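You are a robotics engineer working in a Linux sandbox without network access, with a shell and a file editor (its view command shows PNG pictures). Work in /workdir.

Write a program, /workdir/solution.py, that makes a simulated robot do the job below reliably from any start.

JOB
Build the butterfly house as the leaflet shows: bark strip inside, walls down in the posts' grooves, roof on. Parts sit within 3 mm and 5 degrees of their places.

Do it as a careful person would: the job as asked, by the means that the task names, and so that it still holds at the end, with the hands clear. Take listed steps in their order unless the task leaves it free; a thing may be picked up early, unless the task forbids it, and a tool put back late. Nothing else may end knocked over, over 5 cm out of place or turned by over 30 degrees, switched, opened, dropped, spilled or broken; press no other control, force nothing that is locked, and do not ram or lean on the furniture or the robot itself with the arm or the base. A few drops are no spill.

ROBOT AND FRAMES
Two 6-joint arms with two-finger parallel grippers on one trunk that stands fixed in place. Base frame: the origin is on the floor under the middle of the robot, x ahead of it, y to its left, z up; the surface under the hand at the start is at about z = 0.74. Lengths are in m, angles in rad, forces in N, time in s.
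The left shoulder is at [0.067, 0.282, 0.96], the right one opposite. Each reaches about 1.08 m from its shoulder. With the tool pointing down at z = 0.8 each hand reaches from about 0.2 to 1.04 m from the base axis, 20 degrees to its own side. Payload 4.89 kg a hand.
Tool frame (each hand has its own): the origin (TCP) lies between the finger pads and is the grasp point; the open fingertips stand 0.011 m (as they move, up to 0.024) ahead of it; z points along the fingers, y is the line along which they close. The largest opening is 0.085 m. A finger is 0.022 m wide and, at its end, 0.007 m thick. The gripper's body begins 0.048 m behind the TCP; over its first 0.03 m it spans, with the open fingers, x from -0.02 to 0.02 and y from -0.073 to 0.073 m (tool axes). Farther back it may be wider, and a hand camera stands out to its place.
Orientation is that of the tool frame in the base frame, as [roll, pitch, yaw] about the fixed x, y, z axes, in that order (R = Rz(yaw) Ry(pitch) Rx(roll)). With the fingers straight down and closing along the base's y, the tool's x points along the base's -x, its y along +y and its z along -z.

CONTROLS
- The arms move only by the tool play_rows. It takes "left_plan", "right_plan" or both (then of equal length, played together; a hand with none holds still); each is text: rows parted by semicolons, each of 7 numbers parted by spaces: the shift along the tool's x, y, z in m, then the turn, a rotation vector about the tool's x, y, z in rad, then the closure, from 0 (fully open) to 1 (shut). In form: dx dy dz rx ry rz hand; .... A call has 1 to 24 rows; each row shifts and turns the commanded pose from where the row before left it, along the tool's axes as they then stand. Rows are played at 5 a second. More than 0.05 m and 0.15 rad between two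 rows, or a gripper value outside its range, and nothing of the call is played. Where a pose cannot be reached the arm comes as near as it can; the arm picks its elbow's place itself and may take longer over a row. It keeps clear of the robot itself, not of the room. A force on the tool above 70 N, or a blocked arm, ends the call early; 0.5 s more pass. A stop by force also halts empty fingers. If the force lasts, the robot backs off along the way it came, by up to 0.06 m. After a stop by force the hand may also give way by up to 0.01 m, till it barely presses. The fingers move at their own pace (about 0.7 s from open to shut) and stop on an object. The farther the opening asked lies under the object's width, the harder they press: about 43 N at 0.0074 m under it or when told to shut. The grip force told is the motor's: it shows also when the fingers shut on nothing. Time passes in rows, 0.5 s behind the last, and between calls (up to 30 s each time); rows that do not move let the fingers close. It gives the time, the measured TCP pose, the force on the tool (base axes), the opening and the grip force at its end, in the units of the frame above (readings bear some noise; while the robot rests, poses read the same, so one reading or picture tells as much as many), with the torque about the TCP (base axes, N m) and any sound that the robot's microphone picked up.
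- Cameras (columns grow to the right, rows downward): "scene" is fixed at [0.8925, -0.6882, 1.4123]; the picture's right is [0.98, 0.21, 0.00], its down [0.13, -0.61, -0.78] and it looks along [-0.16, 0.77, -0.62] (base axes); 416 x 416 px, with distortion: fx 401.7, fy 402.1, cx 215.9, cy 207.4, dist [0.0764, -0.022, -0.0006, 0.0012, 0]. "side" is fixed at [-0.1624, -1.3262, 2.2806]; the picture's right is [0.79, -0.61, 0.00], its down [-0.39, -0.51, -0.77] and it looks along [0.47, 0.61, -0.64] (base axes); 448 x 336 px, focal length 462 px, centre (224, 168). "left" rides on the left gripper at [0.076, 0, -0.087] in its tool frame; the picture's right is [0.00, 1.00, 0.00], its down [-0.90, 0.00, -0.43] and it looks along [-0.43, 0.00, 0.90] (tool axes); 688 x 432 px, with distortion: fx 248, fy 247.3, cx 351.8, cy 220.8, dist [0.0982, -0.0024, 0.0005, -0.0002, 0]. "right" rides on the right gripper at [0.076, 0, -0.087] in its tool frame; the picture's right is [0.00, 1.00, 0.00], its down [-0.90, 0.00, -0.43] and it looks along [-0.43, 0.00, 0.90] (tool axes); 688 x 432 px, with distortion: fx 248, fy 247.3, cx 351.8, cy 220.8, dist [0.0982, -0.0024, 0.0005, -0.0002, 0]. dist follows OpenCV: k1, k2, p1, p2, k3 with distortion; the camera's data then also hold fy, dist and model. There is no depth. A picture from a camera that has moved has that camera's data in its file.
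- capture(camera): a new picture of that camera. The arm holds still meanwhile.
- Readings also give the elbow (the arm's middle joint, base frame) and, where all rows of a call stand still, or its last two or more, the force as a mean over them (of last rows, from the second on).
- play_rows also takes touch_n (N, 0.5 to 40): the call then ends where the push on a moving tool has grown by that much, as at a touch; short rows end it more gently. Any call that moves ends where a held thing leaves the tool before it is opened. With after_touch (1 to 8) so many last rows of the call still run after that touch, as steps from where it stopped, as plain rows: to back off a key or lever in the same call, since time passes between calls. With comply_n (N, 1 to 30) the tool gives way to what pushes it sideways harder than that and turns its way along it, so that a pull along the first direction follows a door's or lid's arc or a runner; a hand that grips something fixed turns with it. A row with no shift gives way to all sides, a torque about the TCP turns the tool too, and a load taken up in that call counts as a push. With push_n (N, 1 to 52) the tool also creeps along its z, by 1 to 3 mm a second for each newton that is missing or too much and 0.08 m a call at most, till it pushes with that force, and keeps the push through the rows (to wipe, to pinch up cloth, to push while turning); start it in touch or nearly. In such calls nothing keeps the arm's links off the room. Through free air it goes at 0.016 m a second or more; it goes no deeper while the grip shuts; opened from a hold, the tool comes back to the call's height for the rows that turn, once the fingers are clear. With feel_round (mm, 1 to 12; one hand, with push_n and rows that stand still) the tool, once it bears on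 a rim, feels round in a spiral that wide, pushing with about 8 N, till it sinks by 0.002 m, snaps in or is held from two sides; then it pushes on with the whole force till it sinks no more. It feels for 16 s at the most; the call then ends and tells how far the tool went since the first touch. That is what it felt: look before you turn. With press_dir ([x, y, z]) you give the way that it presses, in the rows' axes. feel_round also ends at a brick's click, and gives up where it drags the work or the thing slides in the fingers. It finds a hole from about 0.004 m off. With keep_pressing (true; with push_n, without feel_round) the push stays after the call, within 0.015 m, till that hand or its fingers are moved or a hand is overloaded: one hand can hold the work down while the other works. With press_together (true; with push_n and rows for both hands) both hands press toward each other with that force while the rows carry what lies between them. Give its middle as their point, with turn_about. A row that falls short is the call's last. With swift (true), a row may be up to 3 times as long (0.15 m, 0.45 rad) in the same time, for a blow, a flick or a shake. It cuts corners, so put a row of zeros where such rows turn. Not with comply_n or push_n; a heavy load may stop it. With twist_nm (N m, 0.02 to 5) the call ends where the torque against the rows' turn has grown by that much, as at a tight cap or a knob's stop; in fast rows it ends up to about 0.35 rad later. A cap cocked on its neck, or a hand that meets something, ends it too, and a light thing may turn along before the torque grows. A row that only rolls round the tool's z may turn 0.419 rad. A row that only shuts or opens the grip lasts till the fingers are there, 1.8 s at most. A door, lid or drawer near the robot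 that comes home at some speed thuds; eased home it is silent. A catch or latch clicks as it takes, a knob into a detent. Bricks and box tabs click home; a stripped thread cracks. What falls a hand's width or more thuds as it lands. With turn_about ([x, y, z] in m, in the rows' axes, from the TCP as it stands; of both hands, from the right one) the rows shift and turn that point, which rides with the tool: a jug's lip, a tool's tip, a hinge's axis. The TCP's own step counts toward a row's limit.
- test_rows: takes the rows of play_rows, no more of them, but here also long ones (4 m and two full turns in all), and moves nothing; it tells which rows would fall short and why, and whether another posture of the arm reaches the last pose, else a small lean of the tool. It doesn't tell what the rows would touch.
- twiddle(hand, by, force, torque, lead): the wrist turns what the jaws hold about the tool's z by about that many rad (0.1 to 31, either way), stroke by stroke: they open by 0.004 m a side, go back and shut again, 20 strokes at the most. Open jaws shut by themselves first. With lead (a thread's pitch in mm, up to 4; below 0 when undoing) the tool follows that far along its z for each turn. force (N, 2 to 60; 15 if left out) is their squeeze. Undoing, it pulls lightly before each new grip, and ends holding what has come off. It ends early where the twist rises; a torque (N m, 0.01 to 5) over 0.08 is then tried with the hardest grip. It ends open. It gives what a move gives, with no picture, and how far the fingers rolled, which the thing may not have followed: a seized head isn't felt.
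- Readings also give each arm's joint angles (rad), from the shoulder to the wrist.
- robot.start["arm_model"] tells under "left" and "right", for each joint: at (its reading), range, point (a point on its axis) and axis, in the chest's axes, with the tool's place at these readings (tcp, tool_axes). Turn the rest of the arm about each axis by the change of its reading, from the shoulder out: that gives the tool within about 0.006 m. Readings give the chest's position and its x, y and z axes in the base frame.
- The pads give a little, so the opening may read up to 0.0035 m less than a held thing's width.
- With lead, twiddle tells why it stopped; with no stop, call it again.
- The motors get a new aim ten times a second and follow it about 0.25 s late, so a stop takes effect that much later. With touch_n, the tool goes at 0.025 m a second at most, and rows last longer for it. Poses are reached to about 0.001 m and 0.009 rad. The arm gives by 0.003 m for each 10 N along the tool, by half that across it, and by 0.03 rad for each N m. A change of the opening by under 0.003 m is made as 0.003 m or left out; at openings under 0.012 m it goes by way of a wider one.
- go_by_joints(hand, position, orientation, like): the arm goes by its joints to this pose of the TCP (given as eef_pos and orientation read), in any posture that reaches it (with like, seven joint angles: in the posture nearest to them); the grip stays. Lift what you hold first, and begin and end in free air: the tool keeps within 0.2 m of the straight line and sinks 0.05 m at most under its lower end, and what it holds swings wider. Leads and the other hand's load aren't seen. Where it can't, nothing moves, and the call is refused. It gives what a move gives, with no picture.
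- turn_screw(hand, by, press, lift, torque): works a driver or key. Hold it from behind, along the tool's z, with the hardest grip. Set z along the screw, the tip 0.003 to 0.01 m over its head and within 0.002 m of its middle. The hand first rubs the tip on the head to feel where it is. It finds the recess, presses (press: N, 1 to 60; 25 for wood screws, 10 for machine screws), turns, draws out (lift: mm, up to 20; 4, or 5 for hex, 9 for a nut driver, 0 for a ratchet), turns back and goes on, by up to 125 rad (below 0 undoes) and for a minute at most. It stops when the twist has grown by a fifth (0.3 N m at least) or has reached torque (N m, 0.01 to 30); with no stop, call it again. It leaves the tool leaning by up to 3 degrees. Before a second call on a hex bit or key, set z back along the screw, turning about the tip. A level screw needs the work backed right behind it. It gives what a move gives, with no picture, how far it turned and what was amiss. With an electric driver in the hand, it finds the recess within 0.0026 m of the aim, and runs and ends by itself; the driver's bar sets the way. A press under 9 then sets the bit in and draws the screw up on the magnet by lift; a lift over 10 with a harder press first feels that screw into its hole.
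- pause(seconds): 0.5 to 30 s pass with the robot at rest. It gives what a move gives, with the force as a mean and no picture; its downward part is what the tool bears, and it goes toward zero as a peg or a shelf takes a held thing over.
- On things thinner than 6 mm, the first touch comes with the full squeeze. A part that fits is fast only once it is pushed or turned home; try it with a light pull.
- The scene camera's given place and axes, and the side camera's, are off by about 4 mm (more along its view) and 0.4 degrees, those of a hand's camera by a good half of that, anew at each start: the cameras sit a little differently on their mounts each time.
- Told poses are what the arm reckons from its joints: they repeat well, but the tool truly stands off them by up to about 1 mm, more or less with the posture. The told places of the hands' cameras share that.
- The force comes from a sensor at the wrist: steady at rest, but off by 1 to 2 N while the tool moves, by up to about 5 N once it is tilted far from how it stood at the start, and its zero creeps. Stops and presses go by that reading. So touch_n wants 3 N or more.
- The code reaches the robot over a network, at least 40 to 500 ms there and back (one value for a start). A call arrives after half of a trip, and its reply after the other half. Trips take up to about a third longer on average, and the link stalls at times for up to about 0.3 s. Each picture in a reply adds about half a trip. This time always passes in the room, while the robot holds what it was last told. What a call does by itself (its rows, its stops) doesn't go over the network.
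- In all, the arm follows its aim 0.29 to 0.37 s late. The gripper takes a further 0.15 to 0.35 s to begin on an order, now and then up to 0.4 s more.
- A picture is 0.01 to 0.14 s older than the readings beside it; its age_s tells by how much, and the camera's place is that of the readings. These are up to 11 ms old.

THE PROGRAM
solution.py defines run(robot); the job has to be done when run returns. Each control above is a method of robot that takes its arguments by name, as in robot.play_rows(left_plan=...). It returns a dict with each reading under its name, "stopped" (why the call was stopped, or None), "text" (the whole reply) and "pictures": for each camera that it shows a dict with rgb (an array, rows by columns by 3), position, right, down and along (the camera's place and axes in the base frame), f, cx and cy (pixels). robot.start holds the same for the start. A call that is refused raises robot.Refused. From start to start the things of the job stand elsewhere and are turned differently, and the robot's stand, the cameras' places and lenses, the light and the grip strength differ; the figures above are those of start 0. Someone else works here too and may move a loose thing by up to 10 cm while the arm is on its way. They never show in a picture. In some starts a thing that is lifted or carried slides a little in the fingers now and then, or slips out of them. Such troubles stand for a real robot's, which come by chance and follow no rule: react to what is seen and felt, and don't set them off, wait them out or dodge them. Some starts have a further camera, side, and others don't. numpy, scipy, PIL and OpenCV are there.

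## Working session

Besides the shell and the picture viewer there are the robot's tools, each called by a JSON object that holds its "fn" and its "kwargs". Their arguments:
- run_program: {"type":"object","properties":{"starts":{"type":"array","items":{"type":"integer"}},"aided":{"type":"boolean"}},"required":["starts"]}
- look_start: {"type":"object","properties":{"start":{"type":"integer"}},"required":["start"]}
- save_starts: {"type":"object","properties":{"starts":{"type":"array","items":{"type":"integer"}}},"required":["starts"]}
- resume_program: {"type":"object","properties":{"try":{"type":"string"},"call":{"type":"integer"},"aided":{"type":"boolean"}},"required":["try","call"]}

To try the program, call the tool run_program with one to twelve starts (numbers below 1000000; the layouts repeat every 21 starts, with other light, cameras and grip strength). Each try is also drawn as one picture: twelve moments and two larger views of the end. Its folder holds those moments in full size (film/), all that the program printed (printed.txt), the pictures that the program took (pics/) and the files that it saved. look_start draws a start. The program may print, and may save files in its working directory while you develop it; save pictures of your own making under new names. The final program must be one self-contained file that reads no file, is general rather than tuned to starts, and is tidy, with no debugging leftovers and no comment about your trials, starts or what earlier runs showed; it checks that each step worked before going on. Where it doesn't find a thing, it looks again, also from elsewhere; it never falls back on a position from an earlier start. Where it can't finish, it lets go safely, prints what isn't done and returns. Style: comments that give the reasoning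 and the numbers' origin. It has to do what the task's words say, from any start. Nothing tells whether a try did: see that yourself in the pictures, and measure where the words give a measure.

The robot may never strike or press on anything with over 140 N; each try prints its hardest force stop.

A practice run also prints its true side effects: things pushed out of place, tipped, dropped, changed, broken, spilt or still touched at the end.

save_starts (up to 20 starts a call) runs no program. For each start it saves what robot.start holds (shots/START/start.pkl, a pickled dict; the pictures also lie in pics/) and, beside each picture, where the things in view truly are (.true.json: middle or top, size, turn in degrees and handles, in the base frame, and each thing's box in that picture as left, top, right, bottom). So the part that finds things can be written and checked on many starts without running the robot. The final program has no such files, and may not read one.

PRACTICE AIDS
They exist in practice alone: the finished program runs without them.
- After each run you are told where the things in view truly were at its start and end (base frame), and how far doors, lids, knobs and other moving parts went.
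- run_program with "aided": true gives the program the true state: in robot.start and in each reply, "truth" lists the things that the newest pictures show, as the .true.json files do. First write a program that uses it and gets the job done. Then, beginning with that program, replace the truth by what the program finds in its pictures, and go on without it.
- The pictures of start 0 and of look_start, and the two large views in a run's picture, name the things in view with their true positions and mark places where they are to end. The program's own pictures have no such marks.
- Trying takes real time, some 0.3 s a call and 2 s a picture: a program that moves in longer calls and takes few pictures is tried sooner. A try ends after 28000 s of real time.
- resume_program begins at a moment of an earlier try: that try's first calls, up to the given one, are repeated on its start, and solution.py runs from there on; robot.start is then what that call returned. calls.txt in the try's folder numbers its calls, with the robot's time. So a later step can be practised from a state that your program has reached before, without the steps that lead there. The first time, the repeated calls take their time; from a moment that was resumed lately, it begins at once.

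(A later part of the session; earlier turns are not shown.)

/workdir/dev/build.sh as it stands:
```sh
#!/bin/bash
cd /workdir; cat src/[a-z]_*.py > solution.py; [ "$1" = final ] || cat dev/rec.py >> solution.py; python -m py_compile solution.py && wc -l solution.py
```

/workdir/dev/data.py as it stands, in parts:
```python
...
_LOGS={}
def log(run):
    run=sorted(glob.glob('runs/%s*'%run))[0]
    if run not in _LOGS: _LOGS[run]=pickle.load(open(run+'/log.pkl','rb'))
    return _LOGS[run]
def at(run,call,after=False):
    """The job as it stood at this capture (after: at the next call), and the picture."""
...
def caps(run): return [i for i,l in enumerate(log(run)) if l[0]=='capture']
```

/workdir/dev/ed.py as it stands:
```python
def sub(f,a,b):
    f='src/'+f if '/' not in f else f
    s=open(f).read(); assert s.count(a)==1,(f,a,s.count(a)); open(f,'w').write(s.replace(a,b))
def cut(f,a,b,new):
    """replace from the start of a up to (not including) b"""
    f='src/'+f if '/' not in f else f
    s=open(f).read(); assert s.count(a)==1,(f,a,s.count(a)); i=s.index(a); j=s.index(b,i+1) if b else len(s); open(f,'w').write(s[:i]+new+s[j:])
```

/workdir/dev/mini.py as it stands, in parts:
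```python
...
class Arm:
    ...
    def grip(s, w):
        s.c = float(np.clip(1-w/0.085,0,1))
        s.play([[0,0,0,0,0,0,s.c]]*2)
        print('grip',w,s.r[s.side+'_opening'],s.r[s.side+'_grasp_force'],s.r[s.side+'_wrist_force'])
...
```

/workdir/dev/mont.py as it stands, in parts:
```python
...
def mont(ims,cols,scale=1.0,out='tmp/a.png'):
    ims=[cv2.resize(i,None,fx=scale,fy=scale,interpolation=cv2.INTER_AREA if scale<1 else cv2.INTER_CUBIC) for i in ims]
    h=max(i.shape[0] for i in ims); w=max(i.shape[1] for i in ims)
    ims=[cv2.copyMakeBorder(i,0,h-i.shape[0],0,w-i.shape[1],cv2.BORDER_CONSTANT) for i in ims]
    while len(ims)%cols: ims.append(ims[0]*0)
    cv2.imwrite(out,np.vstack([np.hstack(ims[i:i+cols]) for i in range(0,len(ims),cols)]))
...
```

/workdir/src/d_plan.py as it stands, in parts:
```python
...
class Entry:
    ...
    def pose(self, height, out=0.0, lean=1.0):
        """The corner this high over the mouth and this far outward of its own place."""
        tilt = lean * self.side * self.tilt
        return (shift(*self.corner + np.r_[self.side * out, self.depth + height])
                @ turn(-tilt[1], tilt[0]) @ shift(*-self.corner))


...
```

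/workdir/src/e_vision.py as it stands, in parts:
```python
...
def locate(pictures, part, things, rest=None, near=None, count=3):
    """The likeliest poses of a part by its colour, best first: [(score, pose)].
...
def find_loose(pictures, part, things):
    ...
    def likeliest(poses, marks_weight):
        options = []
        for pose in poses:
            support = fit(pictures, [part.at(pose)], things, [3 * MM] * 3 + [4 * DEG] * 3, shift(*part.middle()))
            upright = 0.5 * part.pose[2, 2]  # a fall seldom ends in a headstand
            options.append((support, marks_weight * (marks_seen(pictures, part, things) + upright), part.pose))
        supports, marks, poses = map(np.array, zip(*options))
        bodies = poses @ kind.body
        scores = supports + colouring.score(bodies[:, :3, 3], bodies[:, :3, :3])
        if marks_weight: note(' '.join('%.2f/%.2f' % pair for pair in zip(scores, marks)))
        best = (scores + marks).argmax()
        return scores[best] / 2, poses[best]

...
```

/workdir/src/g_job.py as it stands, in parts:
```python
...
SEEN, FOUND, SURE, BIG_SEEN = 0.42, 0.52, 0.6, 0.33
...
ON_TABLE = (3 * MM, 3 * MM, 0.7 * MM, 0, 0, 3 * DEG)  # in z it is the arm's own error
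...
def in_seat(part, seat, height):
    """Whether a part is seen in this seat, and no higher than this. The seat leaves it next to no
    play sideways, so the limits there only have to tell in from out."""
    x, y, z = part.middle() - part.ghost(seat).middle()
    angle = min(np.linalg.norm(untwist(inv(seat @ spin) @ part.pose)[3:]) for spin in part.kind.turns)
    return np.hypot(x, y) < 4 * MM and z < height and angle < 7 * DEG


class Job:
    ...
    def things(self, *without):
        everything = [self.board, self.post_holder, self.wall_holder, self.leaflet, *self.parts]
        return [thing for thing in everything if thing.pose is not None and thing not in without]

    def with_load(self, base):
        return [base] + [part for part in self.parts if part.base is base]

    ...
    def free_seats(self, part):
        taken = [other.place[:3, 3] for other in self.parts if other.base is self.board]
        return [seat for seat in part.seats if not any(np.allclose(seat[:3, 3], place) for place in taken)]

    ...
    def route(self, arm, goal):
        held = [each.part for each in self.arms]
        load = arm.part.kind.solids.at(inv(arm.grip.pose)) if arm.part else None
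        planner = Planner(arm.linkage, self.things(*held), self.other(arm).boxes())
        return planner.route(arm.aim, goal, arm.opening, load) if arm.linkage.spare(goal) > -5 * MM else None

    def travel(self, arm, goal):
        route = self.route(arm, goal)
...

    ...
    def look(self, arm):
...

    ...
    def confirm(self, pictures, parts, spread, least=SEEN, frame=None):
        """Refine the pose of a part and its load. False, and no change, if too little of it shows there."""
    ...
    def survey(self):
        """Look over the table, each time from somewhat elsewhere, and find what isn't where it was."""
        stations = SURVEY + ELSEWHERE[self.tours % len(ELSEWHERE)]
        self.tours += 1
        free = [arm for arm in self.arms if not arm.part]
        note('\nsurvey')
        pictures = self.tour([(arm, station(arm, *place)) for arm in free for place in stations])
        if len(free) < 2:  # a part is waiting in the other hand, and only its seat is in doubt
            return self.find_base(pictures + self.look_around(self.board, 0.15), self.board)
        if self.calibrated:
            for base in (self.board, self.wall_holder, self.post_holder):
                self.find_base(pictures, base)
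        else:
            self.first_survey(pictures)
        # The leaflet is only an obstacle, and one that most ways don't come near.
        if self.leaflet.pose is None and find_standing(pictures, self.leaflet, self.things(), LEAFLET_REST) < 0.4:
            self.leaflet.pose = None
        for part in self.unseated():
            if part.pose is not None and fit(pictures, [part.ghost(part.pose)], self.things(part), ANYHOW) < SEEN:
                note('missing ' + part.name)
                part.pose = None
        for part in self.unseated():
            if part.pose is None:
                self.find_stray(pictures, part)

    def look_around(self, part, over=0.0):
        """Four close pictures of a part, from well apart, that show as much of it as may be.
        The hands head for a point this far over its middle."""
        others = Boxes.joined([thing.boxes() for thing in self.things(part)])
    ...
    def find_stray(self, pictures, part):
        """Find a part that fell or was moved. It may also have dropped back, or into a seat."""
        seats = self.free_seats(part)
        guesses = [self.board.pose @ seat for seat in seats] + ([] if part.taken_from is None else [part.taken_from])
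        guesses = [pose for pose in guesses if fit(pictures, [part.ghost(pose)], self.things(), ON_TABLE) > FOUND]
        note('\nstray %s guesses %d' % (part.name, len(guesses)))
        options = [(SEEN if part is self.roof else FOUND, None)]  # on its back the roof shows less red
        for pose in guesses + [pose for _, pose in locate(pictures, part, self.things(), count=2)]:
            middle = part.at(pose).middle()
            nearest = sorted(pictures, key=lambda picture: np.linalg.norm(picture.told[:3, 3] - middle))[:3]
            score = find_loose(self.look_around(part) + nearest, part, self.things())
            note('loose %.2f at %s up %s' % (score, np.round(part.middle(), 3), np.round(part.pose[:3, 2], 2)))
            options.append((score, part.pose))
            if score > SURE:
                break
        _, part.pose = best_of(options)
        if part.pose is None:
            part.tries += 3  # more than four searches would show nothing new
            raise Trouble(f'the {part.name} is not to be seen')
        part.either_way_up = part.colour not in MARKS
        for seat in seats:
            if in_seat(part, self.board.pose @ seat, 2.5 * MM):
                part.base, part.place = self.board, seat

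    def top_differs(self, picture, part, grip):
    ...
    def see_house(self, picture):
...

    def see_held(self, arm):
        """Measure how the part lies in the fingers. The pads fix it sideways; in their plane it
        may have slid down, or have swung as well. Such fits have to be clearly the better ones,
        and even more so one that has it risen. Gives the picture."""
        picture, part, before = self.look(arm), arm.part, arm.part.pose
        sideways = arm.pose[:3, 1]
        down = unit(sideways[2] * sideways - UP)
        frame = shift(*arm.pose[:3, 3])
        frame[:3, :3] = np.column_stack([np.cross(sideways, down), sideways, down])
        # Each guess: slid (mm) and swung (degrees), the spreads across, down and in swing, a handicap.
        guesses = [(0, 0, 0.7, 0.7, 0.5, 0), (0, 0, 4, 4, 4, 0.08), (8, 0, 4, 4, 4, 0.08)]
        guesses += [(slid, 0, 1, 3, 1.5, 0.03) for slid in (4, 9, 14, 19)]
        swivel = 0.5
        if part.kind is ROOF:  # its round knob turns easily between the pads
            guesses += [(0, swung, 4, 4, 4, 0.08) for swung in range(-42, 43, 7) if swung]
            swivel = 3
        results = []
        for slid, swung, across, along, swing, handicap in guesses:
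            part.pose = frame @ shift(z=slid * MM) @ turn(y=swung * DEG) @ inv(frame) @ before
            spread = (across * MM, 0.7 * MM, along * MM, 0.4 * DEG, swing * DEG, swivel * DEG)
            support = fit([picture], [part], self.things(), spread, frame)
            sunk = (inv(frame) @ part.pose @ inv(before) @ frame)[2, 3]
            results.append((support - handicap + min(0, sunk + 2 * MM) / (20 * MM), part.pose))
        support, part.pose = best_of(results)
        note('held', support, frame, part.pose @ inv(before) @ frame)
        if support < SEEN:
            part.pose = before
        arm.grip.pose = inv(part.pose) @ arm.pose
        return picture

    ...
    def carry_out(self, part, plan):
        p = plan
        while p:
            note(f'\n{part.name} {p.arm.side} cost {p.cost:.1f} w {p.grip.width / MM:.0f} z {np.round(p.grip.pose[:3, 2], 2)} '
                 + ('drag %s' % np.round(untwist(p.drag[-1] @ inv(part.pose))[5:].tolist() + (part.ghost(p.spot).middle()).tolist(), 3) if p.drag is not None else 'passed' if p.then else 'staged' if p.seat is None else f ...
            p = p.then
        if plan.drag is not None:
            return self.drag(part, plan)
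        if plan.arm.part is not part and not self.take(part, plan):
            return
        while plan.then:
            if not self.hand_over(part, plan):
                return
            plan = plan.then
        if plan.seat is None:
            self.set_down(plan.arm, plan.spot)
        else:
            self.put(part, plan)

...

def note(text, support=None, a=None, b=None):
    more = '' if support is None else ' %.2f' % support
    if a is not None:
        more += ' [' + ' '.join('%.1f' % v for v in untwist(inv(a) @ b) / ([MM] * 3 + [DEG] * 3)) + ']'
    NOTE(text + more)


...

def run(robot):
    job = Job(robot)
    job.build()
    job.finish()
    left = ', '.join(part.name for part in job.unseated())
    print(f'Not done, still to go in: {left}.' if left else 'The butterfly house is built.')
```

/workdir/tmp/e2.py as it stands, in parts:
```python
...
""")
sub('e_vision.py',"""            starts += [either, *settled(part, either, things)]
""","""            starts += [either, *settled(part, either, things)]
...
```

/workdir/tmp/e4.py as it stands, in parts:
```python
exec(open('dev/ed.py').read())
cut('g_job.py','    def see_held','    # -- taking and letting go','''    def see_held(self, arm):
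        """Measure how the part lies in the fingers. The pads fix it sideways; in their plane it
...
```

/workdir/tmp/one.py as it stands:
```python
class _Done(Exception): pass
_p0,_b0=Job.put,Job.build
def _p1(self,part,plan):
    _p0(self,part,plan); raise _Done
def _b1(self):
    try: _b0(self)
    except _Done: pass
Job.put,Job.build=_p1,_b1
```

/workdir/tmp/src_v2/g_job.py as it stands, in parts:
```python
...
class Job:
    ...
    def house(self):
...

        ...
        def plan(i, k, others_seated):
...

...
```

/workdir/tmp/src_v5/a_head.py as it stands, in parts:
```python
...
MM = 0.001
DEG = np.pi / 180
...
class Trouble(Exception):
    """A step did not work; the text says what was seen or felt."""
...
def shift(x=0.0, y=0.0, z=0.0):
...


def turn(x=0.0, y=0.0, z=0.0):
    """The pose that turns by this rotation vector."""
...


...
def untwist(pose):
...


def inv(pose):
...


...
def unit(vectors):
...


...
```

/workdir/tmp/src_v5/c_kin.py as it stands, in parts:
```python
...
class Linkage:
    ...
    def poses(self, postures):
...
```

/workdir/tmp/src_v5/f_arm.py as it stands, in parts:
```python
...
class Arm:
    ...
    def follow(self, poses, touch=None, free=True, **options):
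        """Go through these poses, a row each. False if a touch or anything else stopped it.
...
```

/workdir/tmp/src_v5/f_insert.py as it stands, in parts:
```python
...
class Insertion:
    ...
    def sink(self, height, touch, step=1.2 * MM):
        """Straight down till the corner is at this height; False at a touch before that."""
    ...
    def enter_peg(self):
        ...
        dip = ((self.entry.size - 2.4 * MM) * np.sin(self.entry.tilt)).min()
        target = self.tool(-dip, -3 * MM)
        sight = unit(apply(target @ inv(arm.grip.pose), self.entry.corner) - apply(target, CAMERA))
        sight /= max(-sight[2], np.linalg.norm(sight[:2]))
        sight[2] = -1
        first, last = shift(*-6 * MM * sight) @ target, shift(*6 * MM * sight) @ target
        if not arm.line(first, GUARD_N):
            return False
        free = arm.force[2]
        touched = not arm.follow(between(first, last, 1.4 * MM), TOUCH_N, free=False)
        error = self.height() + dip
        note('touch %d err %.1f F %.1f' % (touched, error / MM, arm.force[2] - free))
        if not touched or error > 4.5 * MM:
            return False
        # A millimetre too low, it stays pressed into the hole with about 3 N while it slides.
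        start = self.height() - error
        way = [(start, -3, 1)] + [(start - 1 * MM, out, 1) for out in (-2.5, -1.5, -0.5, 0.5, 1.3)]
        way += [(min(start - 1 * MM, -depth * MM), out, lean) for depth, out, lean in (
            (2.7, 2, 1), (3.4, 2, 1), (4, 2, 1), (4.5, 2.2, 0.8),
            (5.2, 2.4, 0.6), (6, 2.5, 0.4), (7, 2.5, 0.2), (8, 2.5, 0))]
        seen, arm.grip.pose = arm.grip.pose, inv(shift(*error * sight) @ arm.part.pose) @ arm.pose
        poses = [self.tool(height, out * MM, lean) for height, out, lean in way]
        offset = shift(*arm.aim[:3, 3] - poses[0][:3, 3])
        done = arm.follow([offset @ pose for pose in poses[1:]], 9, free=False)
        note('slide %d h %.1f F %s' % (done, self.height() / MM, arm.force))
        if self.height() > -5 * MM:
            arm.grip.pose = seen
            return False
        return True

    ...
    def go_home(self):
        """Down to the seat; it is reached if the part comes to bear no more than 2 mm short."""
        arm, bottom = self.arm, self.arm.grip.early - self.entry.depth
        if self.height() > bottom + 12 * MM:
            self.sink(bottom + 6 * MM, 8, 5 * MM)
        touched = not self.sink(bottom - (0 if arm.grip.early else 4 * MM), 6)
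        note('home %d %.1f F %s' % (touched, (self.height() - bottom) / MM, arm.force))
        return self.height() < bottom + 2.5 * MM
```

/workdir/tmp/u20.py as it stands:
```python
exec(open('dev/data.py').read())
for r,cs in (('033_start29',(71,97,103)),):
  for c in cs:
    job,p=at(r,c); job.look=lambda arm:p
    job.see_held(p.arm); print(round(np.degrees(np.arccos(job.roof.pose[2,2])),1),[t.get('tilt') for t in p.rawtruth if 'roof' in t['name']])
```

```bash
cd /workdir; cat > tmp/e5.py <<'E'
exec(open('dev/ed.py').read())
sub('g_job.py',"""            part.pose = frame @ shift(z=slid * MM) @ turn(y=swung * DEG) @ inv(frame) @ before
""","""            part.pose = pads @ shift(z=slid * MM) @ turn(y=swung * DEG) @ inv(pads) @ before
""")
sub('g_job.py',"""        # Each guess: slid""","""        pads = shift(*15 * MM * arm.pose[:3, 2]) @ frame  # where they bear
        # Each guess: slid""")
E
python tmp/e5.py; python tmp/u20.py; cat > tmp/u21.py <<'E'
exec(open('dev/data.py').read())
# regression: every hover picture of the last nominal batch
import re
worst=0
for r in ['032_start50','032_start52','032_start53','032_start54','032_start55','032_start56','032_start58','032_start60']:
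  L=log(r)
  for c in caps(r):
    if c+1>=len(L): continue
    st=L[c][2]['state']; side=L[c][1]['camera']
    if not st or st['arms'][side][1]!='roof': continue
    job,p=at(r,c); job.look=lambda arm:p
    j2,_=at(r,c,True)
    job.see_held(p.arm); g=j2.arms[side=='right'].grip
    print(r,c,np.round(untwist(inv(g.pose)@p.arm.grip.pose)/([MM]*3+[DEG]*3),2))
  _LOGS.clear()
E
python tmp/u21.py
```

```text
held 0.66 [7.1 1.9 2.8 -0.8 -22.8 3.2]; 22.9 [22]
held 0.70 [6.6 2.1 2.3 -0.8 -20.7 3.5]; 20.4 [20]
held 0.68 [2.1 1.6 1.1 -0.9 -6.5 3.4]; 6.6 [6]
held 0.86 [0.6 0.7 -0.3 -0.4 -0.1 -0.1]; 032_start50 232 [-0.  0.  0.  0.  0. -0.]
held 0.85 [-0.5 -0.3 0.5 -0.0 0.2 0.2]; 032_start52 295 [-0.  0. -0.  0.  0. -0.]
held 0.85 [-0.3 -0.3 0.6 0.2 0.2 0.1]; 032_start53 259 [ 0. -0.  0. -0. -0.  0.]
held 0.85 [0.5 -0.2 0.2 -0.1 0.0 0.1]; 032_start54 239 [ 0. -0. -0. -0. -0.  0.]
held 0.90 [-1.1 0.1 0.2 -0.1 0.2 0.0]; 032_start55 225 [-0. -0.  0. -0. -0. -0.]
held 0.85 [0.5 -0.5 1.2 -0.4 -0.5 1.5]; 032_start56 377 [ 0. -0.  0. -0. -0.  0.]
held 0.82 [-3.1 -0.5 2.5 0.5 -0.1 6.6]; 032_start58 244 [-0. -0.  0.  0.  0.  0.]
held 0.86 [-0.2 0.2 -0.4 -0.3 0.1 -0.0]; 032_start60 245 [-0. -0. -0. -0.  0.  0.]
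```

```bash
cd /workdir; python dev/resume.py 031_start29 461 tmp/none.py
```

```text
2026 solution.py
```

{"fn": "resume_program", "kwargs": {"try": "031_start29", "call": 461, "aided": true}}

```text
start 29: the program ran to its end; ended at 2364 s after 382 calls; force stops 0; side effects: none; picture: runs/034_start29/film.png
truly, at the start (base frame, m): cedar floor board middle [0.769, -0.032, 0.75], turned 77.0 degrees; grooved post middle [0.915, 0.354, 0.822], turned 106.0 degrees; grooved post middle [0.93, 0.301, 0.822], turned -164.0 degrees; grooved post middle [0.945, 0.248, 0.822], turned 106.0 degrees; grooved post middle [0.96, 0.195, 0.822], turned 16.0 degrees; bark strip middle [0.839, 0.141, 0.792], turned -143.0 degrees; yellow wall panel middle [0.692, -0.246, 0.807], turned -85.0 degrees; green wall panel middle [0.703, -0.365, 0.807], turned -85.0 degrees; green wall panel middle [0.802, -0.236, 0.807], turned -85.0 degrees; blue wall panel middle [0.812, -0.356, 0.807], turned -85.0 degrees; red roof middle [0.738, 0.299, 0.778], turned -107.0 degrees; wall holder middle [0.752, -0.301, 0.755], turned -85.0 degrees
truly, at the end (base frame, m): cedar floor board middle [0.761, -0.033, 0.75], turned 79.0 degrees; grooved post middle [0.726, 0.02, 0.812], turned -101.0 degrees; grooved post middle [0.708, -0.069, 0.812], turned -11.0 degrees; grooved post middle [0.814, 0.002, 0.812], turned 169.0 degrees; grooved post middle [0.796, -0.086, 0.812], turned 79.0 degrees; bark strip middle [0.761, -0.033, 0.797], turned -101.0 degrees; yellow wall panel middle [0.805, -0.043, 0.819], turned 79.0 degrees; green wall panel middle [0.753, -0.078, 0.819], turned 169.0 degrees; green wall panel middle [0.77, 0.011, 0.819], turned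 169.0 degrees; blue wall panel middle [0.716, -0.025, 0.819], turned -101.0 degrees; red roof middle [0.761, 0.14, 0.778], turned 169.0 degrees
Setback: the roof is not to be seen.
Setback: the house is not where it was.
Setback: the house is not where it was.
Setback: the house is not where it was.
Setback: the house is not where it was.
Setback: the house is not where it was.
Setback: the house is not where it was.
Setback: the house is not where it was.
Setback: the house is not where it was.
Setback: the house is not where it was.
Setback: the house is not where it was.
Setback: the house is not where it was.
Not done, still to go in: roof.
calls 383 pictures 143 cpu 72
```

```bash
cd /workdir; cat runs/034_start29/notes.txt | cut -c1-600; python dev/resume.py 031_start30 297 tmp/one.py
```

```text
survey@0; floor b 0.61 [4.0 -3.5 0.4 0.0 0.0 2.4]; wall ho 0.83 [-0.2 -0.0 -0.2 0.0 0.0 0.0]; post ho 0.79 [0.1 -0.1 0.1 0.0 0.0 0.0]; 
stray roof guesses 0@23; 0.64/-0.04 0.50/0.33; loose 0.25 at [ 1.076 -0.298  0.796] up [-0.59 -0.06  0.8 ]; 0.53/0.04 0.64/-0.04; loose 0.32 at [ 1.081 -0.274  0.786] up [ 0.55 -0.07 -0.83]; 
TROUBLE the roof is not to be seen@43; 
survey@43; floor b 0.68 [0.1 -0.0 -0.1 0.0 0.0 0.3]; wall ho 0.80 [-0.1 -0.1 0.4 0.0 0.0 -0.0]; post ho 0.72 [-0.3 -0.2 -0.4 0.0 0.0 -0.0]; 
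stray roof guesses 0@68; 1.16/0.28 1.12/0.09; loose 0.58 at [0.7   0.109 0.791] up [-0.05  0.68 -0.73]; 1.19/0.32 1.15/0.35; loose 0.60 at [0.699 0.109 0.792] up [-0.05  0.68 -0.73]; 
roof right cost 10.6 w 82 z [-0.   -0.53  0.85] passed@91; 
roof left cost 2.0 w 24 z [-0.21 -0.37 -0.91] [0. 0.]@91; roof 0.78 [0.3 -0.5 -0.2 -0.2 -0.0 0.0]; w 1.5; held 0.80 [0.9 -0.3 0.9 -0.1 0.0 -0.1]; roof 0.86 [0.9 -0.2 0.5 0.0 0.0 0.1]; held 0.71 [2.1 -0.4 -4.6 0.4 -20.9 2.7]; 
roof left cost 1.6 w 24 z [-0.07 -0.04 -1.  ] [0. 0.]@116; held 0.91 [1.2 -0.2 0.4 -0.0 -0.2 0.0]; floor b 0.00 [0.0 0.0 0.0 0.0 0.0 0.0]; 
TROUBLE the house is not where it was@120; 
survey@120; floor b 0.69 [-0.1 0.0 -0.8 0.0 0.0 -0.1]; 
roof left cost 1.1 w 24 z [-0.07 -0.03 -1.  ] [0. 0.]@143; held 0.92 [0.5 0.0 0.0 0.0 -0.0 0.1]; floor b 0.00 [0.0 0.0 0.0 0.0 0.0 0.0]; 
TROUBLE the house is not where it was@146; 
survey@146; floor b 0.66 [-0.0 -0.0 -0.1 0.0 0.0 0.1]; 
roof left cost 1.3 w 24 z [-0.07 -0.03 -1.  ] [0. 0.]@168; held 0.93 [0.0 0.2 -0.0 0.0 -0.0 0.1]; floor b 0.00 [-0.0 0.0 0.0 0.0 0.0 -0.0]; 
TROUBLE the house is not where it was@171; 
survey@171; floor b 0.66 [0.1 0.3 -0.0 0.0 0.0 -0.0]; 
roof left cost 0.7 w 24 z [-0.07 -0.03 -1.  ] [0. 0.]@193; held 0.92 [-0.1 0.1 -0.1 0.1 0.1 0.1]; floor b 0.00 [-0.0 0.0 0.0 0.0 0.0 0.0]; 
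TROUBLE the house is not where it was@196; 
survey@196; floor b 0.71 [-0.1 -0.3 0.3 0.0 0.0 -0.0]; 
roof left cost 1.7 w 24 z [-0.07 -0.03 -1.  ] [0. 0.]@219; held 0.92 [0.3 -0.1 -0.2 0.0 0.2 0.1]; floor b 0.00 [0.0 0.0 0.0 0.0 0.0 -0.0]; 
TROUBLE the house is not where it was@222; 
survey@222; floor b 0.65 [0.1 0.0 -0.3 0.0 0.0 0.1]; 
roof left cost 1.9 w 24 z [-0.07 -0.04 -1.  ] [0. 0.]@244; held 0.92 [-0.1 -0.4 0.2 -0.0 0.0 0.0]; floor b 0.00 [-0.0 0.0 0.0 0.0 0.0 0.0]; 
TROUBLE the house is not where it was@247; 
survey@247; floor b 0.69 [-0.2 0.1 0.1 0.0 0.0 -0.0]; 
roof left cost 0.3 w 24 z [-0.07 -0.04 -1.  ] [0. 0.]@269; held 0.92 [0.0 -0.0 0.0 0.0 0.2 0.1]; floor b 0.00 [0.0 0.0 0.0 0.0 0.0 0.0]; 
TROUBLE the house is not where it was@272; 
survey@272; floor b 0.72 [0.2 -0.1 0.2 0.0 0.0 -0.0]; 
roof left cost 0.5 w 24 z [-0.07 -0.04 -1.  ] [0. 0.]@294; held 0.92 [-0.1 0.2 0.1 0.0 0.1 0.1]; floor b 0.00 [0.0 0.0 0.0 0.0 0.0 0.0]; 
TROUBLE the house is not where it was@297; 
survey@297; floor b 0.67 [-0.0 -0.0 -0.3 0.0 0.0 0.0]; 
roof left cost 1.7 w 24 z [-0.07 -0.04 -1.  ] [0. 0.]@319; held 0.92 [-0.2 0.2 -0.2 -0.0 0.1 -0.0]; floor b 0.00 [-0.0 0.0 0.0 0.0 0.0 0.0]; 
TROUBLE the house is not where it was@322; 
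survey@322; floor b 0.70 [-0.1 0.2 0.4 0.0 0.0 0.0]; 
roof left cost 1.7 w 24 z [-0.07 -0.04 -1.  ] [0. 0.]@344; held 0.91 [0.1 -0.2 0.6 0.0 0.1 0.1]; floor b 0.00 [-0.0 0.0 0.0 0.0 0.0 -0.0]; 
TROUBLE the house is not where it was@347; 
survey@347; floor b 0.69 [-0.1 -0.1 -0.2 0.0 0.0 -0.0]; 
roof left cost 1.4 w 24 z [-0.07 -0.05 -1.  ] [0. 0.]@370; held 0.92 [-0.1 0.0 -0.2 -0.0 0.2 0.0]; floor b 0.00 [-0.0 0.0 0.0 0.0 0.0 -0.0]; 
TROUBLE the house is not where it was@373; held 0.92 [-0.1 -0.2 -0.0 0.0 0.0 -0.0]; roof 0.89 [0.2 0.0 -0.0 -0.0 0.0 -0.0]; 
2026 solution.py
```

{"fn": "resume_program", "kwargs": {"try": "031_start30", "call": 297, "aided": true}}

```text
start 30: the program ran to its end; ended at 1070 s after 104 calls; force stops 0; side effects: none; picture: runs/035_start30/film.png
truly, at the start (base frame, m): cedar floor board middle [0.81, -0.057, 0.75], turned 84.0 degrees; grooved post middle [0.931, 0.347, 0.822], turned 86.0 degrees; grooved post middle [0.928, 0.292, 0.822], turned 176.0 degrees; grooved post middle [0.924, 0.237, 0.822], turned 86.0 degrees; grooved post middle [0.921, 0.183, 0.822], turned -4.0 degrees; bark strip middle [0.665, 0.007, 0.792], turned 35.0 degrees; yellow wall panel middle [0.888, -0.262, 0.807], turned -106.0 degrees; green wall panel middle [0.854, -0.377, 0.807], turned -106.0 degrees; green wall panel middle [0.993, -0.293, 0.807], turned -106.0 degrees; blue wall panel middle [0.959, -0.409, 0.807], turned -106.0 degrees; red roof middle [0.763, 0.151, 0.778], turned -93.0 degrees; post holder middle [0.924, 0.232, 0.755], turned -94.0 degrees; wall holder middle [0.924, -0.335, 0.755], turned -106.0 degrees
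truly, at the end (base frame, m): cedar floor board middle [0.808, -0.059, 0.75], turned 85.0 degrees; grooved post middle [0.76, -0.1, 0.812], turned -5.0 degrees; grooved post middle [0.767, -0.011, 0.812], turned -95.0 degrees; grooved post middle [0.857, -0.018, 0.812], turned 175.0 degrees; grooved post middle [0.849, -0.108, 0.812], turned 85.0 degrees; bark strip middle [0.808, -0.059, 0.797], turned 85.0 degrees; yellow wall panel middle [0.888, -0.262, 0.807], turned -106.0 degrees; green wall panel middle [0.854, -0.377, 0.807], turned -106.0 degrees; green wall panel middle [0.993, -0.294, 0.807], turned -106.0 degrees; blue wall panel middle [0.853, -0.062, 0.819], turned -95.0 degrees; red roof middle [0.763, 0.151, 0.778], turned -93.0 degrees
Not done, still to go in: green wall 1, green wall 2, yellow wall, roof.
calls 105 pictures 23 cpu 14
```

```bash
cd /workdir; cat runs/035_start30/notes.txt | cut -c1-600
```

```text
survey@0; floor b 0.66 [0.0 0.6 0.0 0.0 0.0 -0.2]; wall ho 0.71 [-0.4 0.4 0.1 0.0 0.0 -0.0]; post ho 0.79 [0.3 0.2 -0.3 0.0 0.0 -0.0]; 
stray blue wall guesses 0@24; 1.51/-0.02 1.50/0.02; loose 0.75 at [ 1.015 -0.429  0.761] up [-0.9   0.29  0.31]; 
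blue wall right cost 9.0 w 79 z [ 0.    0.87 -0.5 ] passed@34; 
blue wall left cost 3.6 w 6 z [1. 0. 0.] passed@34; 
blue wall right cost 0.0 w 6 z [ 0.26  0.   -0.97] [-1.  0.]@34; blue wa 0.86 [-0.2 -0.1 -0.1 -0.1 0.1 -0.0]; w 1.6; held 0.82 [-0.0 -0.2 -0.4 0.1 -0.2 -0.0]; blue wa 0.89 [0.5 0.7 0.6 -0.2 0.3 0.1]; held 0.80 [0.2 0.6 0.2 0.1 0.0 -0.1]; blue wa 0.83 [0.1 -1.0 -0.7 -0.1 -0.8 0.1]; 
blue wall left cost 5.9 w 6 z [-1.   -0.    0.01] passed@67; 
blue wall right cost 2.9 w 6 z [-0.34  0.   -0.94] [1. 0.]@67; held 0.82 [-1.6 0.3 0.2 -0.0 0.2 0.2]; blue wa 0.87 [0.7 -0.4 1.4 0.3 0.0 0.4]; held 0.72 [-0.7 -0.2 1.0 -0.2 4.0 -0.0]; floor b 0.68 [-0.4 -0.1 0.2 0.0 0.0 0.1]; peck -3.5 0.7 h -8.3; peck 1.1 -0.1 h -12.2; peck 2.6 0.9 h -18.1; home 1 0.8 F [-0.7 -1.1  0.2]; floor b 0.65 [0.2 -0.2 0.2 0.0 0.0 0.1]; blue wa 0.88 [-0.1 0.0 3.3 -0.1 -0.3 -0.3]; 
```

```bash
cd /workdir; cat > tmp/u22.py <<'E'
exec(open('dev/data.py').read())
r='034_start29'; ims=[]
for c in (116,120):
    job,p=at(r,c,True); ims.append(np.ascontiguousarray(p.raw[...,::-1]))
mont(ims,2,1,'tmp/a.png')
E
python tmp/u22.py; sed -n '/def put(/,/# -- the whole/p' src/g_job.py; grep -n "see_house" src/*.py
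```

```text
    def put(self, part, plan):
        arm, entry = plan.arm, plan.entry
        self.park(self.other(arm))
        self.travel(arm, self.board.pose @ plan.seat @ entry.pose(entry.hover) @ arm.grip.pose)
        for attempt in range(4):
            self.see_house(self.see_held(arm))
            insertion = Insertion(arm, self.board.pose @ plan.seat, entry, attempt)
            if insertion.run():
                break
            note('again')
            if not insertion.back_out():
                self.let_go(arm)
                raise Trouble(f'the {part.name} is jammed')
        else:
            raise Trouble(f'the {part.name} does not go in')
        self.let_go(arm)
        picture = self.look(arm)
        part.pose = self.board.pose @ plan.seat
        self.see_house(picture)
        part.pose = seat = self.board.pose @ plan.seat
        # One picture from above tells the height to 3 mm only; the touch at the bottom told it better.
        spread = (0.7 * MM, 0.7 * MM, 4 * MM, 0.7 * DEG, 0.7 * DEG, 1.5 * DEG)
        if not (self.confirm([picture], [part], spread) and in_seat(part, seat, 5 * MM)):
            part.pose = None
            raise Trouble(f'the {part.name} does not seem to be home')
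        if self.top_differs(picture, part, plan.grip):
            raise Trouble(f'the {part.name} is turned the wrong way')
        part.base, part.place = self.board, plan.seat

    # -- the whole
src/g_job.py:239:    def see_house(self, picture):
src/g_job.py:385:            self.see_house(self.see_held(arm))
src/g_job.py:398:        self.see_house(picture)
```

View /workdir/tmp/a.png

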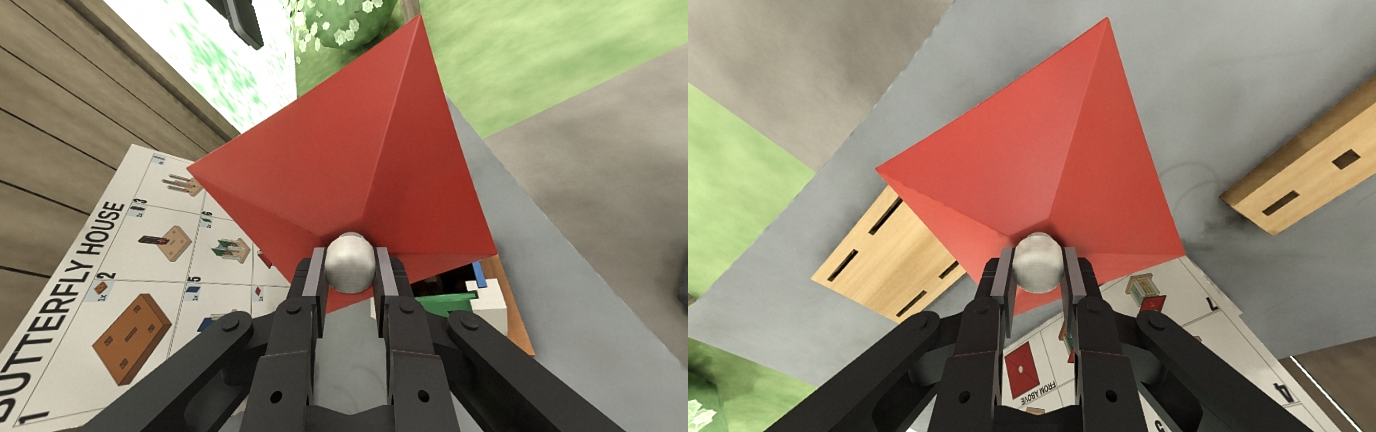

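```bash
cd /workdir; cat > tmp/e6.py <<'E'
exec(open('dev/ed.py').read())
cut('g_job.py','    def see_house','    def see_held','''    def see_house(self, picture):
        return self.confirm([picture], self.with_load(self.board), ON_TABLE, BIG_SEEN)

    def see_seat(self, arm):
        """From over the seat, measure the held part and the house. The roof may hide the
        house altogether; the hand then takes it aside by its own width for the look."""
        hover = arm.aim
        if self.see_house(self.see_held(arm)):
            return
        for heading in (180, 90, -90) if arm.part is self.roof else ():
            way = unit(turn(z=heading * DEG)[:3, :3] @ hover[:3, 0] * [1, 1, 0])
            aside = shift(*0.14 * way) @ hover
            if self.route(arm, aside) is not None:
                self.travel(arm, aside)
                if self.see_house(self.look(arm)):
                    return self.travel(arm, hover)
        raise Trouble('the house is not where it was')

''')
sub('g_job.py',"            self.see_house(self.see_held(arm))\n            insertion","            self.see_seat(arm)\n            insertion")
sub('g_job.py',"""        self.see_house(picture)
        part.pose = seat =""","""        self.see_house(picture)  # it was pushed a little; hidden under the roof, it stays as last seen
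        part.pose = seat =""")
sub('g_job.py',"""        for seat in seats:
            if in_seat(part, self.board.pose @ seat, 2.5 * MM):
                part.base, part.place = self.board, seat
""","")
sub('g_job.py',"""                self.find_stray(pictures, part)
""","""                self.find_stray(pictures, part)
            for seat in self.free_seats(part):
                if in_seat(part, self.board.pose @ seat, 2.5 * MM):
                    part.base, part.place = self.board, seat
""")
sub('g_job.py',"""        seats = self.free_seats(part)
        guesses = [self.board.pose @ seat for seat in seats] + ([] if part.taken_from is None else [part.taken_from])
""","""        guesses = [self.board.pose @ seat for seat in self.free_seats(part)]
        guesses += [] if part.taken_from is None else [part.taken_from]
""")
sub('g_job.py',"locate(pictures, part, self.things(), count=2)]:","locate(pictures, part, self.things())]:")
E
python tmp/e6.py; sed -n '/def survey(/,/def top_differs/p' src/g_job.py;  python dev/resume.py 034_start29 116 tmp/none.py; sed -n '574,580p' runs/034_start29/calls.txt; sed -n '114,118p' runs/034_start29/calls.txt; wc -l runs/034_start29/calls.txt
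```

```text
    def survey(self):
        """Look over the table, each time from somewhat elsewhere, and find what isn't where it was."""
        stations = SURVEY + ELSEWHERE[self.tours % len(ELSEWHERE)]
        self.tours += 1
        free = [arm for arm in self.arms if not arm.part]
        note('\nsurvey')
        pictures = self.tour([(arm, station(arm, *place)) for arm in free for place in stations])
        if len(free) < 2:  # a part is waiting in the other hand, and only its seat is in doubt
            return self.find_base(pictures + self.look_around(self.board, 0.15), self.board)
        if self.calibrated:
            for base in (self.board, self.wall_holder, self.post_holder):
                self.find_base(pictures, base)
        else:
            self.first_survey(pictures)
        # The leaflet is only an obstacle, and one that most ways don't come near.
        if self.leaflet.pose is None and find_standing(pictures, self.leaflet, self.things(), LEAFLET_REST) < 0.4:
            self.leaflet.pose = None
        for part in self.unseated():
            if part.pose is not None and fit(pictures, [part.ghost(part.pose)], self.things(part), ANYHOW) < SEEN:
                note('missing ' + part.name)
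                part.pose = None
        for part in self.unseated():
            if part.pose is None:
                self.find_stray(pictures, part)
            for seat in self.free_seats(part):
                if in_seat(part, self.board.pose @ seat, 2.5 * MM):
                    part.base, part.place = self.board, seat

    def look_around(self, part, over=0.0):
        """Four close pictures of a part, from well apart, that show as much of it as may be.
        The hands head for a point this far over its middle."""
        others = Boxes.joined([thing.boxes() for thing in self.things(part)])
        views = [(arm, pose) for arm in self.arms if not arm.part
                 for pose in Planner(arm.linkage, self.things()).views(part.middle() + over * UP)]
        if not views:
            return []
        eyes = np.array([apply(pose, CAMERA) for _, pose in views])
        points = apply(part.pose, part.kind.points[::5])
        worth = [np.mean(~others.hide(eye, points)) for eye in eyes] / np.linalg.norm(eyes - part.middle(), axis=1)
        chosen = []
        for _ in range(4):
            chosen.append(views[worth.argmax()])
            worth *= np.minimum(1, np.linalg.norm(eyes - eyes[worth.argmax()], axis=1) / 0.25)
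        return self.tour(chosen)

    def find_stray(self, pictures, part):
        """Find a part that fell or was moved. It may also have dropped back, or into a seat."""
        guesses = [self.board.pose @ seat for seat in self.free_seats(part)]
        guesses += [] if part.taken_from is None else [part.taken_from]
        guesses = [pose for pose in guesses if fit(pictures, [part.ghost(pose)], self.things(), ON_TABLE) > FOUND]
        note('\nstray %s guesses %d' % (part.name, len(guesses)))
        options = [(SEEN if part is self.roof else FOUND, None)]  # on its back the roof shows less red
        for pose in guesses + [pose for _, pose in locate(pictures, part, self.things())]:
            middle = part.at(pose).middle()
            nearest = sorted(pictures, key=lambda picture: np.linalg.norm(picture.told[:3, 3] - middle))[:3]
            score = find_loose(self.look_around(part) + nearest, part, self.things())
            note('loose %.2f at %s up %s' % (score, np.round(part.middle(), 3), np.round(part.pose[:3, 2], 2)))
            options.append((score, part.pose))
            if score > SURE:
                break
        _, part.pose = best_of(options)
        if part.pose is None:
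            part.tries += 3  # more than four searches would show nothing new
            raise Trouble(f'the {part.name} is not to be seen')
        part.either_way_up = part.colour not in MARKS

    def top_differs(self, picture, part, grip):
2040 solution.py
574 1607.8 s play_rows
575 1609.1 s play_rows
576 1610.9 s play_rows
577 1611.2 s capture
578 1616.7 s play_rows
579 1622.4 s play_rows
580 1624.9 s play_rows
114 339.9 s play_rows
115 341.4 s play_rows
116 343.1 s play_rows
117 345.0 s play_rows
118 346.5 s play_rows
843 runs/034_start29/calls.txt
```

{"fn": "resume_program", "kwargs": {"try": "034_start29", "call": 577, "aided": true}}

```text
start 29: the program ran to its end; ended at 1710 s after 38 calls; force stops 0; side effects: none; picture: runs/036_start29/film.png
truly, at the start (base frame, m): cedar floor board middle [0.769, -0.032, 0.75], turned 77.0 degrees; grooved post middle [0.915, 0.354, 0.822], turned 106.0 degrees; grooved post middle [0.93, 0.301, 0.822], turned -164.0 degrees; grooved post middle [0.945, 0.248, 0.822], turned 106.0 degrees; grooved post middle [0.96, 0.195, 0.822], turned 16.0 degrees; bark strip middle [0.839, 0.141, 0.792], turned -143.0 degrees; yellow wall panel middle [0.692, -0.246, 0.807], turned -85.0 degrees; green wall panel middle [0.703, -0.365, 0.807], turned -85.0 degrees; green wall panel middle [0.802, -0.236, 0.807], turned -85.0 degrees; blue wall panel middle [0.812, -0.356, 0.807], turned -85.0 degrees; red roof middle [0.738, 0.299, 0.778], turned -107.0 degrees; wall holder middle [0.752, -0.301, 0.755], turned -85.0 degrees
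truly, at the end (base frame, m): cedar floor board middle [0.761, -0.033, 0.75], turned 79.0 degrees; grooved post middle [0.726, 0.02, 0.812], turned -101.0 degrees; grooved post middle [0.708, -0.069, 0.812], turned -11.0 degrees; grooved post middle [0.814, 0.002, 0.812], turned 169.0 degrees; grooved post middle [0.796, -0.086, 0.812], turned 79.0 degrees; bark strip middle [0.761, -0.033, 0.797], turned -101.0 degrees; yellow wall panel middle [0.805, -0.043, 0.819], turned 79.0 degrees; green wall panel middle [0.753, -0.078, 0.819], turned 169.0 degrees; green wall panel middle [0.77, 0.011, 0.819], turned 168.0 degrees; blue wall panel middle [0.716, -0.025, 0.819], turned -101.0 degrees; red roof middle [0.76, -0.033, 0.906], turned 168.0 degrees
The butterfly house is built.
calls 39 pictures 12 cpu 5
```

```bash
cd /workdir; cat runs/036_start29/notes.txt | cut -c1-600
```

```text
survey@0; floor b 0.66 [-0.2 0.0 -0.9 0.0 0.0 -0.0]; 
roof left cost 0.0 w 24 z [-0.07 -0.04 -1.  ] [0. 0.]@23; held 0.92 [1.3 -0.3 0.4 -0.0 0.1 0.1]; floor b 0.00 [-0.0 0.0 0.0 0.0 0.0 0.0]; floor b 0.67 [0.7 -1.1 1.1 0.0 0.0 -0.1]; home 1 -1.0 F [0.2 0.4 1.4]; floor b 0.00 [0.0 0.0 0.0 0.0 0.0 -0.0]; roof 0.93 [0.3 0.0 -0.6 0.1 -0.1 -0.3]; 
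```

```bash
cd /workdir; rm -rf tmp/src_dev; cp -r src tmp/src_dev; cat > tmp/e7.py <<'E'
import re,glob
exec(open('dev/ed.py').read())
cut('g_job.py',"        p = plan\n        while p:","        if plan.drag is not None:\n            return self.drag","")
cut('g_job.py',"def note(text","def run(robot)","")
sub('e_vision.py',"        if marks_weight: note(' '.join('%.2f/%.2f' % pair for pair in zip(scores, marks)))\n","")
for f in glob.glob('src/*.py'):
    L=[l for l in open(f).read().split('\n') if not re.match(r'\s*note\(',l)]
    open(f,'w').write('\n'.join(L))
sub('f_insert.py',"        free = arm.force[2]\n","")
sub('f_insert.py',"        done = arm.follow([offset @ pose for pose in poses[1:]], 9, free=False)\n","        arm.follow([offset @ pose for pose in poses[1:]], 9, free=False)\n")
sub('f_insert.py',"        touched = not self.sink(bottom - (0 if arm.grip.early else 4 * MM), 6)\n","        self.sink(bottom - (0 if arm.grip.early else 4 * MM), 6)\n")
E
python tmp/e7.py; grep -n -i "note" src/*.py; cat src/[a-z]_*.py | awk 'length>110' | wc -l;  cat src/[a-z]_*.py | awk 'length>100' | wc -l; grep -n '.\{111,\}' src/*.py | cut -c1-170; python -c "import black" ; python -c "import pycodestyle"; python -c "import yapf"
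```

```text
35
123
src/c_kin.py:55:        return np.stack([pan, (wrist * out).sum(1), wrist[:, 2], np.arctan2(ahead[:, 2], (ahead * out).sum(1)),
src/c_kin.py:97:        housing = self._frames(ahead, left, np.cross(ahead, left), wrist + self.sideways * left + 0.04 * ahead)
src/c_kin.py:100:        return Boxes(np.r_[housing, forearm], np.repeat([(0.1, 0.055, 0.055), (0.22, 0.085, 0.055)], len(out), 0))
src/d_plan.py:142:            rise, over, fall = (self.linkage.poses(np.linspace(a, b, 2 + int(np.abs((b - a) / spacing).max())))
src/d_plan.py:188:        for heading, slant, roll, back in itertools.product(range(0, 360, 45), (10, 35), (0, 180), (0.13, 0.2)):
src/d_plan.py:215:    def __init__(self, cost=np.inf, arm=None, grip=None, seat=None, entry=None, spot=None, then=None, drag=None):
src/d_plan.py:256:        return Plan() if entry is None else Plan(start.cost + cost, start.arm, start.grip, self.seat @ spin, entry)
src/d_plan.py:269:        for (x, y), yaw in itertools.product(free_spots(self.things), np.arange(0, 360 / len(kind.turns), 30)):
src/d_plan.py:361:                ways.append((10 * astray - room / 0.04 + 2 * length + 0.3 * abs(spin) + 0.2 * self.whim(), way))
src/d_plan.py:374:                points[points[:, 2] < points[:, 2].min() + rise], (0, 45 * MM), range(0, 360, 45), range(5, 56, 10), (1, -1)):
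src/d_plan.py:381:            grip = Grip(inv(self.part.pose) @ tool, apart, slant / 60 + 20 * np.linalg.norm(contact - body[:3, 3]))
src/d_plan.py:398:                spot = min(settled(self.part, way[-1], self.things), key=lambda pose: self.part.ghost(pose).middle()[2])
src/e_vision.py:43:        rays = cv2.undistortPoints((pixels.reshape(-1, 1, 2) - self.centre) / self.focal, np.eye(3), self.distortion)
src/e_vision.py:106:        motion = np.stack([picture.project(points + 0.1 * MM * axis) - pixels for axis in np.eye(3)], -1) / (0.1 * MM)
src/e_vision.py:110:        keep[keep] = ~(blockers.hide(eye, points[keep], 1 * MM) | part.boxes().hide(eye, points[keep], -1 * MM))
src/e_vision.py:126:        strength = (here >= before) * (here > after) * here ** 2 / (here ** 2 + 0.06 ** 2) * (0.15 + 0.85 * coloured)
src/e_vision.py:150:    offsets, strengths = (np.concatenate([getattr(t, name) for t in traces]) for name in ('offsets', 'strengths'))
src/e_vision.py:154:        step = np.linalg.solve((rows.T * weight) @ rows + np.eye(len(step)), rows.T @ (weight * offset) - start)
src/e_vision.py:176:        offsets, strengths = (np.concatenate([getattr(t, name) for t in traces]) for name in ('offsets', 'strengths'))
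src/e_vision.py:222:    quarters = np.argmax([marks_seen(pictures, part.at(pose), things) for pose in poses] + np.array([0.1, 0, 0, 0]))
src/e_vision.py:329:    grid = np.stack(np.meshgrid(*map(np.arange, low, high, [7 * MM] * 2), TABLE_Z + np.array(heights) * MM), -1)
src/e_vision.py:358:        middles, axes = middles[parents] + steps[:, 0], Rotation.from_rotvec(steps[:, 1]).as_matrix() @ axes[parents]
src/e_vision.py:405:            support = fit(pictures, [part.at(pose)], things, [3 * MM] * 3 + [4 * DEG] * 3, shift(*part.middle()))
src/e_vision.py:407:            options.append((support, marks_weight * (marks_seen(pictures, part, things) + upright), part.pose))
src/e_vision.py:417:    score, part.pose = likeliest([best @ flip @ spin for flip in (np.eye(4), kind.upside_down) for spin in spins], 0.1)
src/f_arm.py:22:        self.linkage = Linkage(np.add(robot.start['chest position'], robot.start['arm_model'][side]['point'][0]))
src/f_arm.py:122:        return Boxes.joined([self.hand(), self.linkage.boxes(self.pose)] + ([self.part.boxes()] if self.part else []))
src/g_job.py:150:            if find_standing(pictures, part, self.things(), WALL_REST if part.kind is WALL else np.eye(4)) < FOUND:
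src/g_job.py:173:        if self.leaflet.pose is None and find_standing(pictures, self.leaflet, self.things(), LEAFLET_REST) < 0.4:
src/g_job.py:176:            if part.pose is not None and fit(pictures, [part.ghost(part.pose)], self.things(part), ANYHOW) < SEEN:
src/g_job.py:195:        worth = [np.mean(~others.hide(eye, points)) for eye in eyes] / np.linalg.norm(eyes - part.middle(), axis=1)
src/g_job.py:206:        guesses = [pose for pose in guesses if fit(pictures, [part.ghost(pose)], self.things(), ON_TABLE) > FOUND]
src/g_job.py:425:            ghosts = [parts[i].ghost(self.board.pose @ seat) for n, seat in enumerate(seats) if n != k and crowded]
src/g_job.py:431:        later = {(i, k): min(errand(i, k, True).direct().cost, DETOUR_COST) for i, k in pairs if len(parts) > 1}
src/g_job.py:432:        ranking = sorted((first[i, order[i]] + sum(later[j, n] for j, n in enumerate(order) if j != i), i, order[i])Traceback (most recent call last):
  File "<string>", line 1, in <module>
    import black
ModuleNotFoundError: No module named 'black'
Traceback (most recent call last):
  File "<string>", line 1, in <module>
    import pycodestyle
ModuleNotFoundError: No module named 'pycodestyle'
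Traceback (most recent call last):
  File "<string>", line 1, in <module>
    import yapf
ModuleNotFoundError: No module named 'yapf'
```

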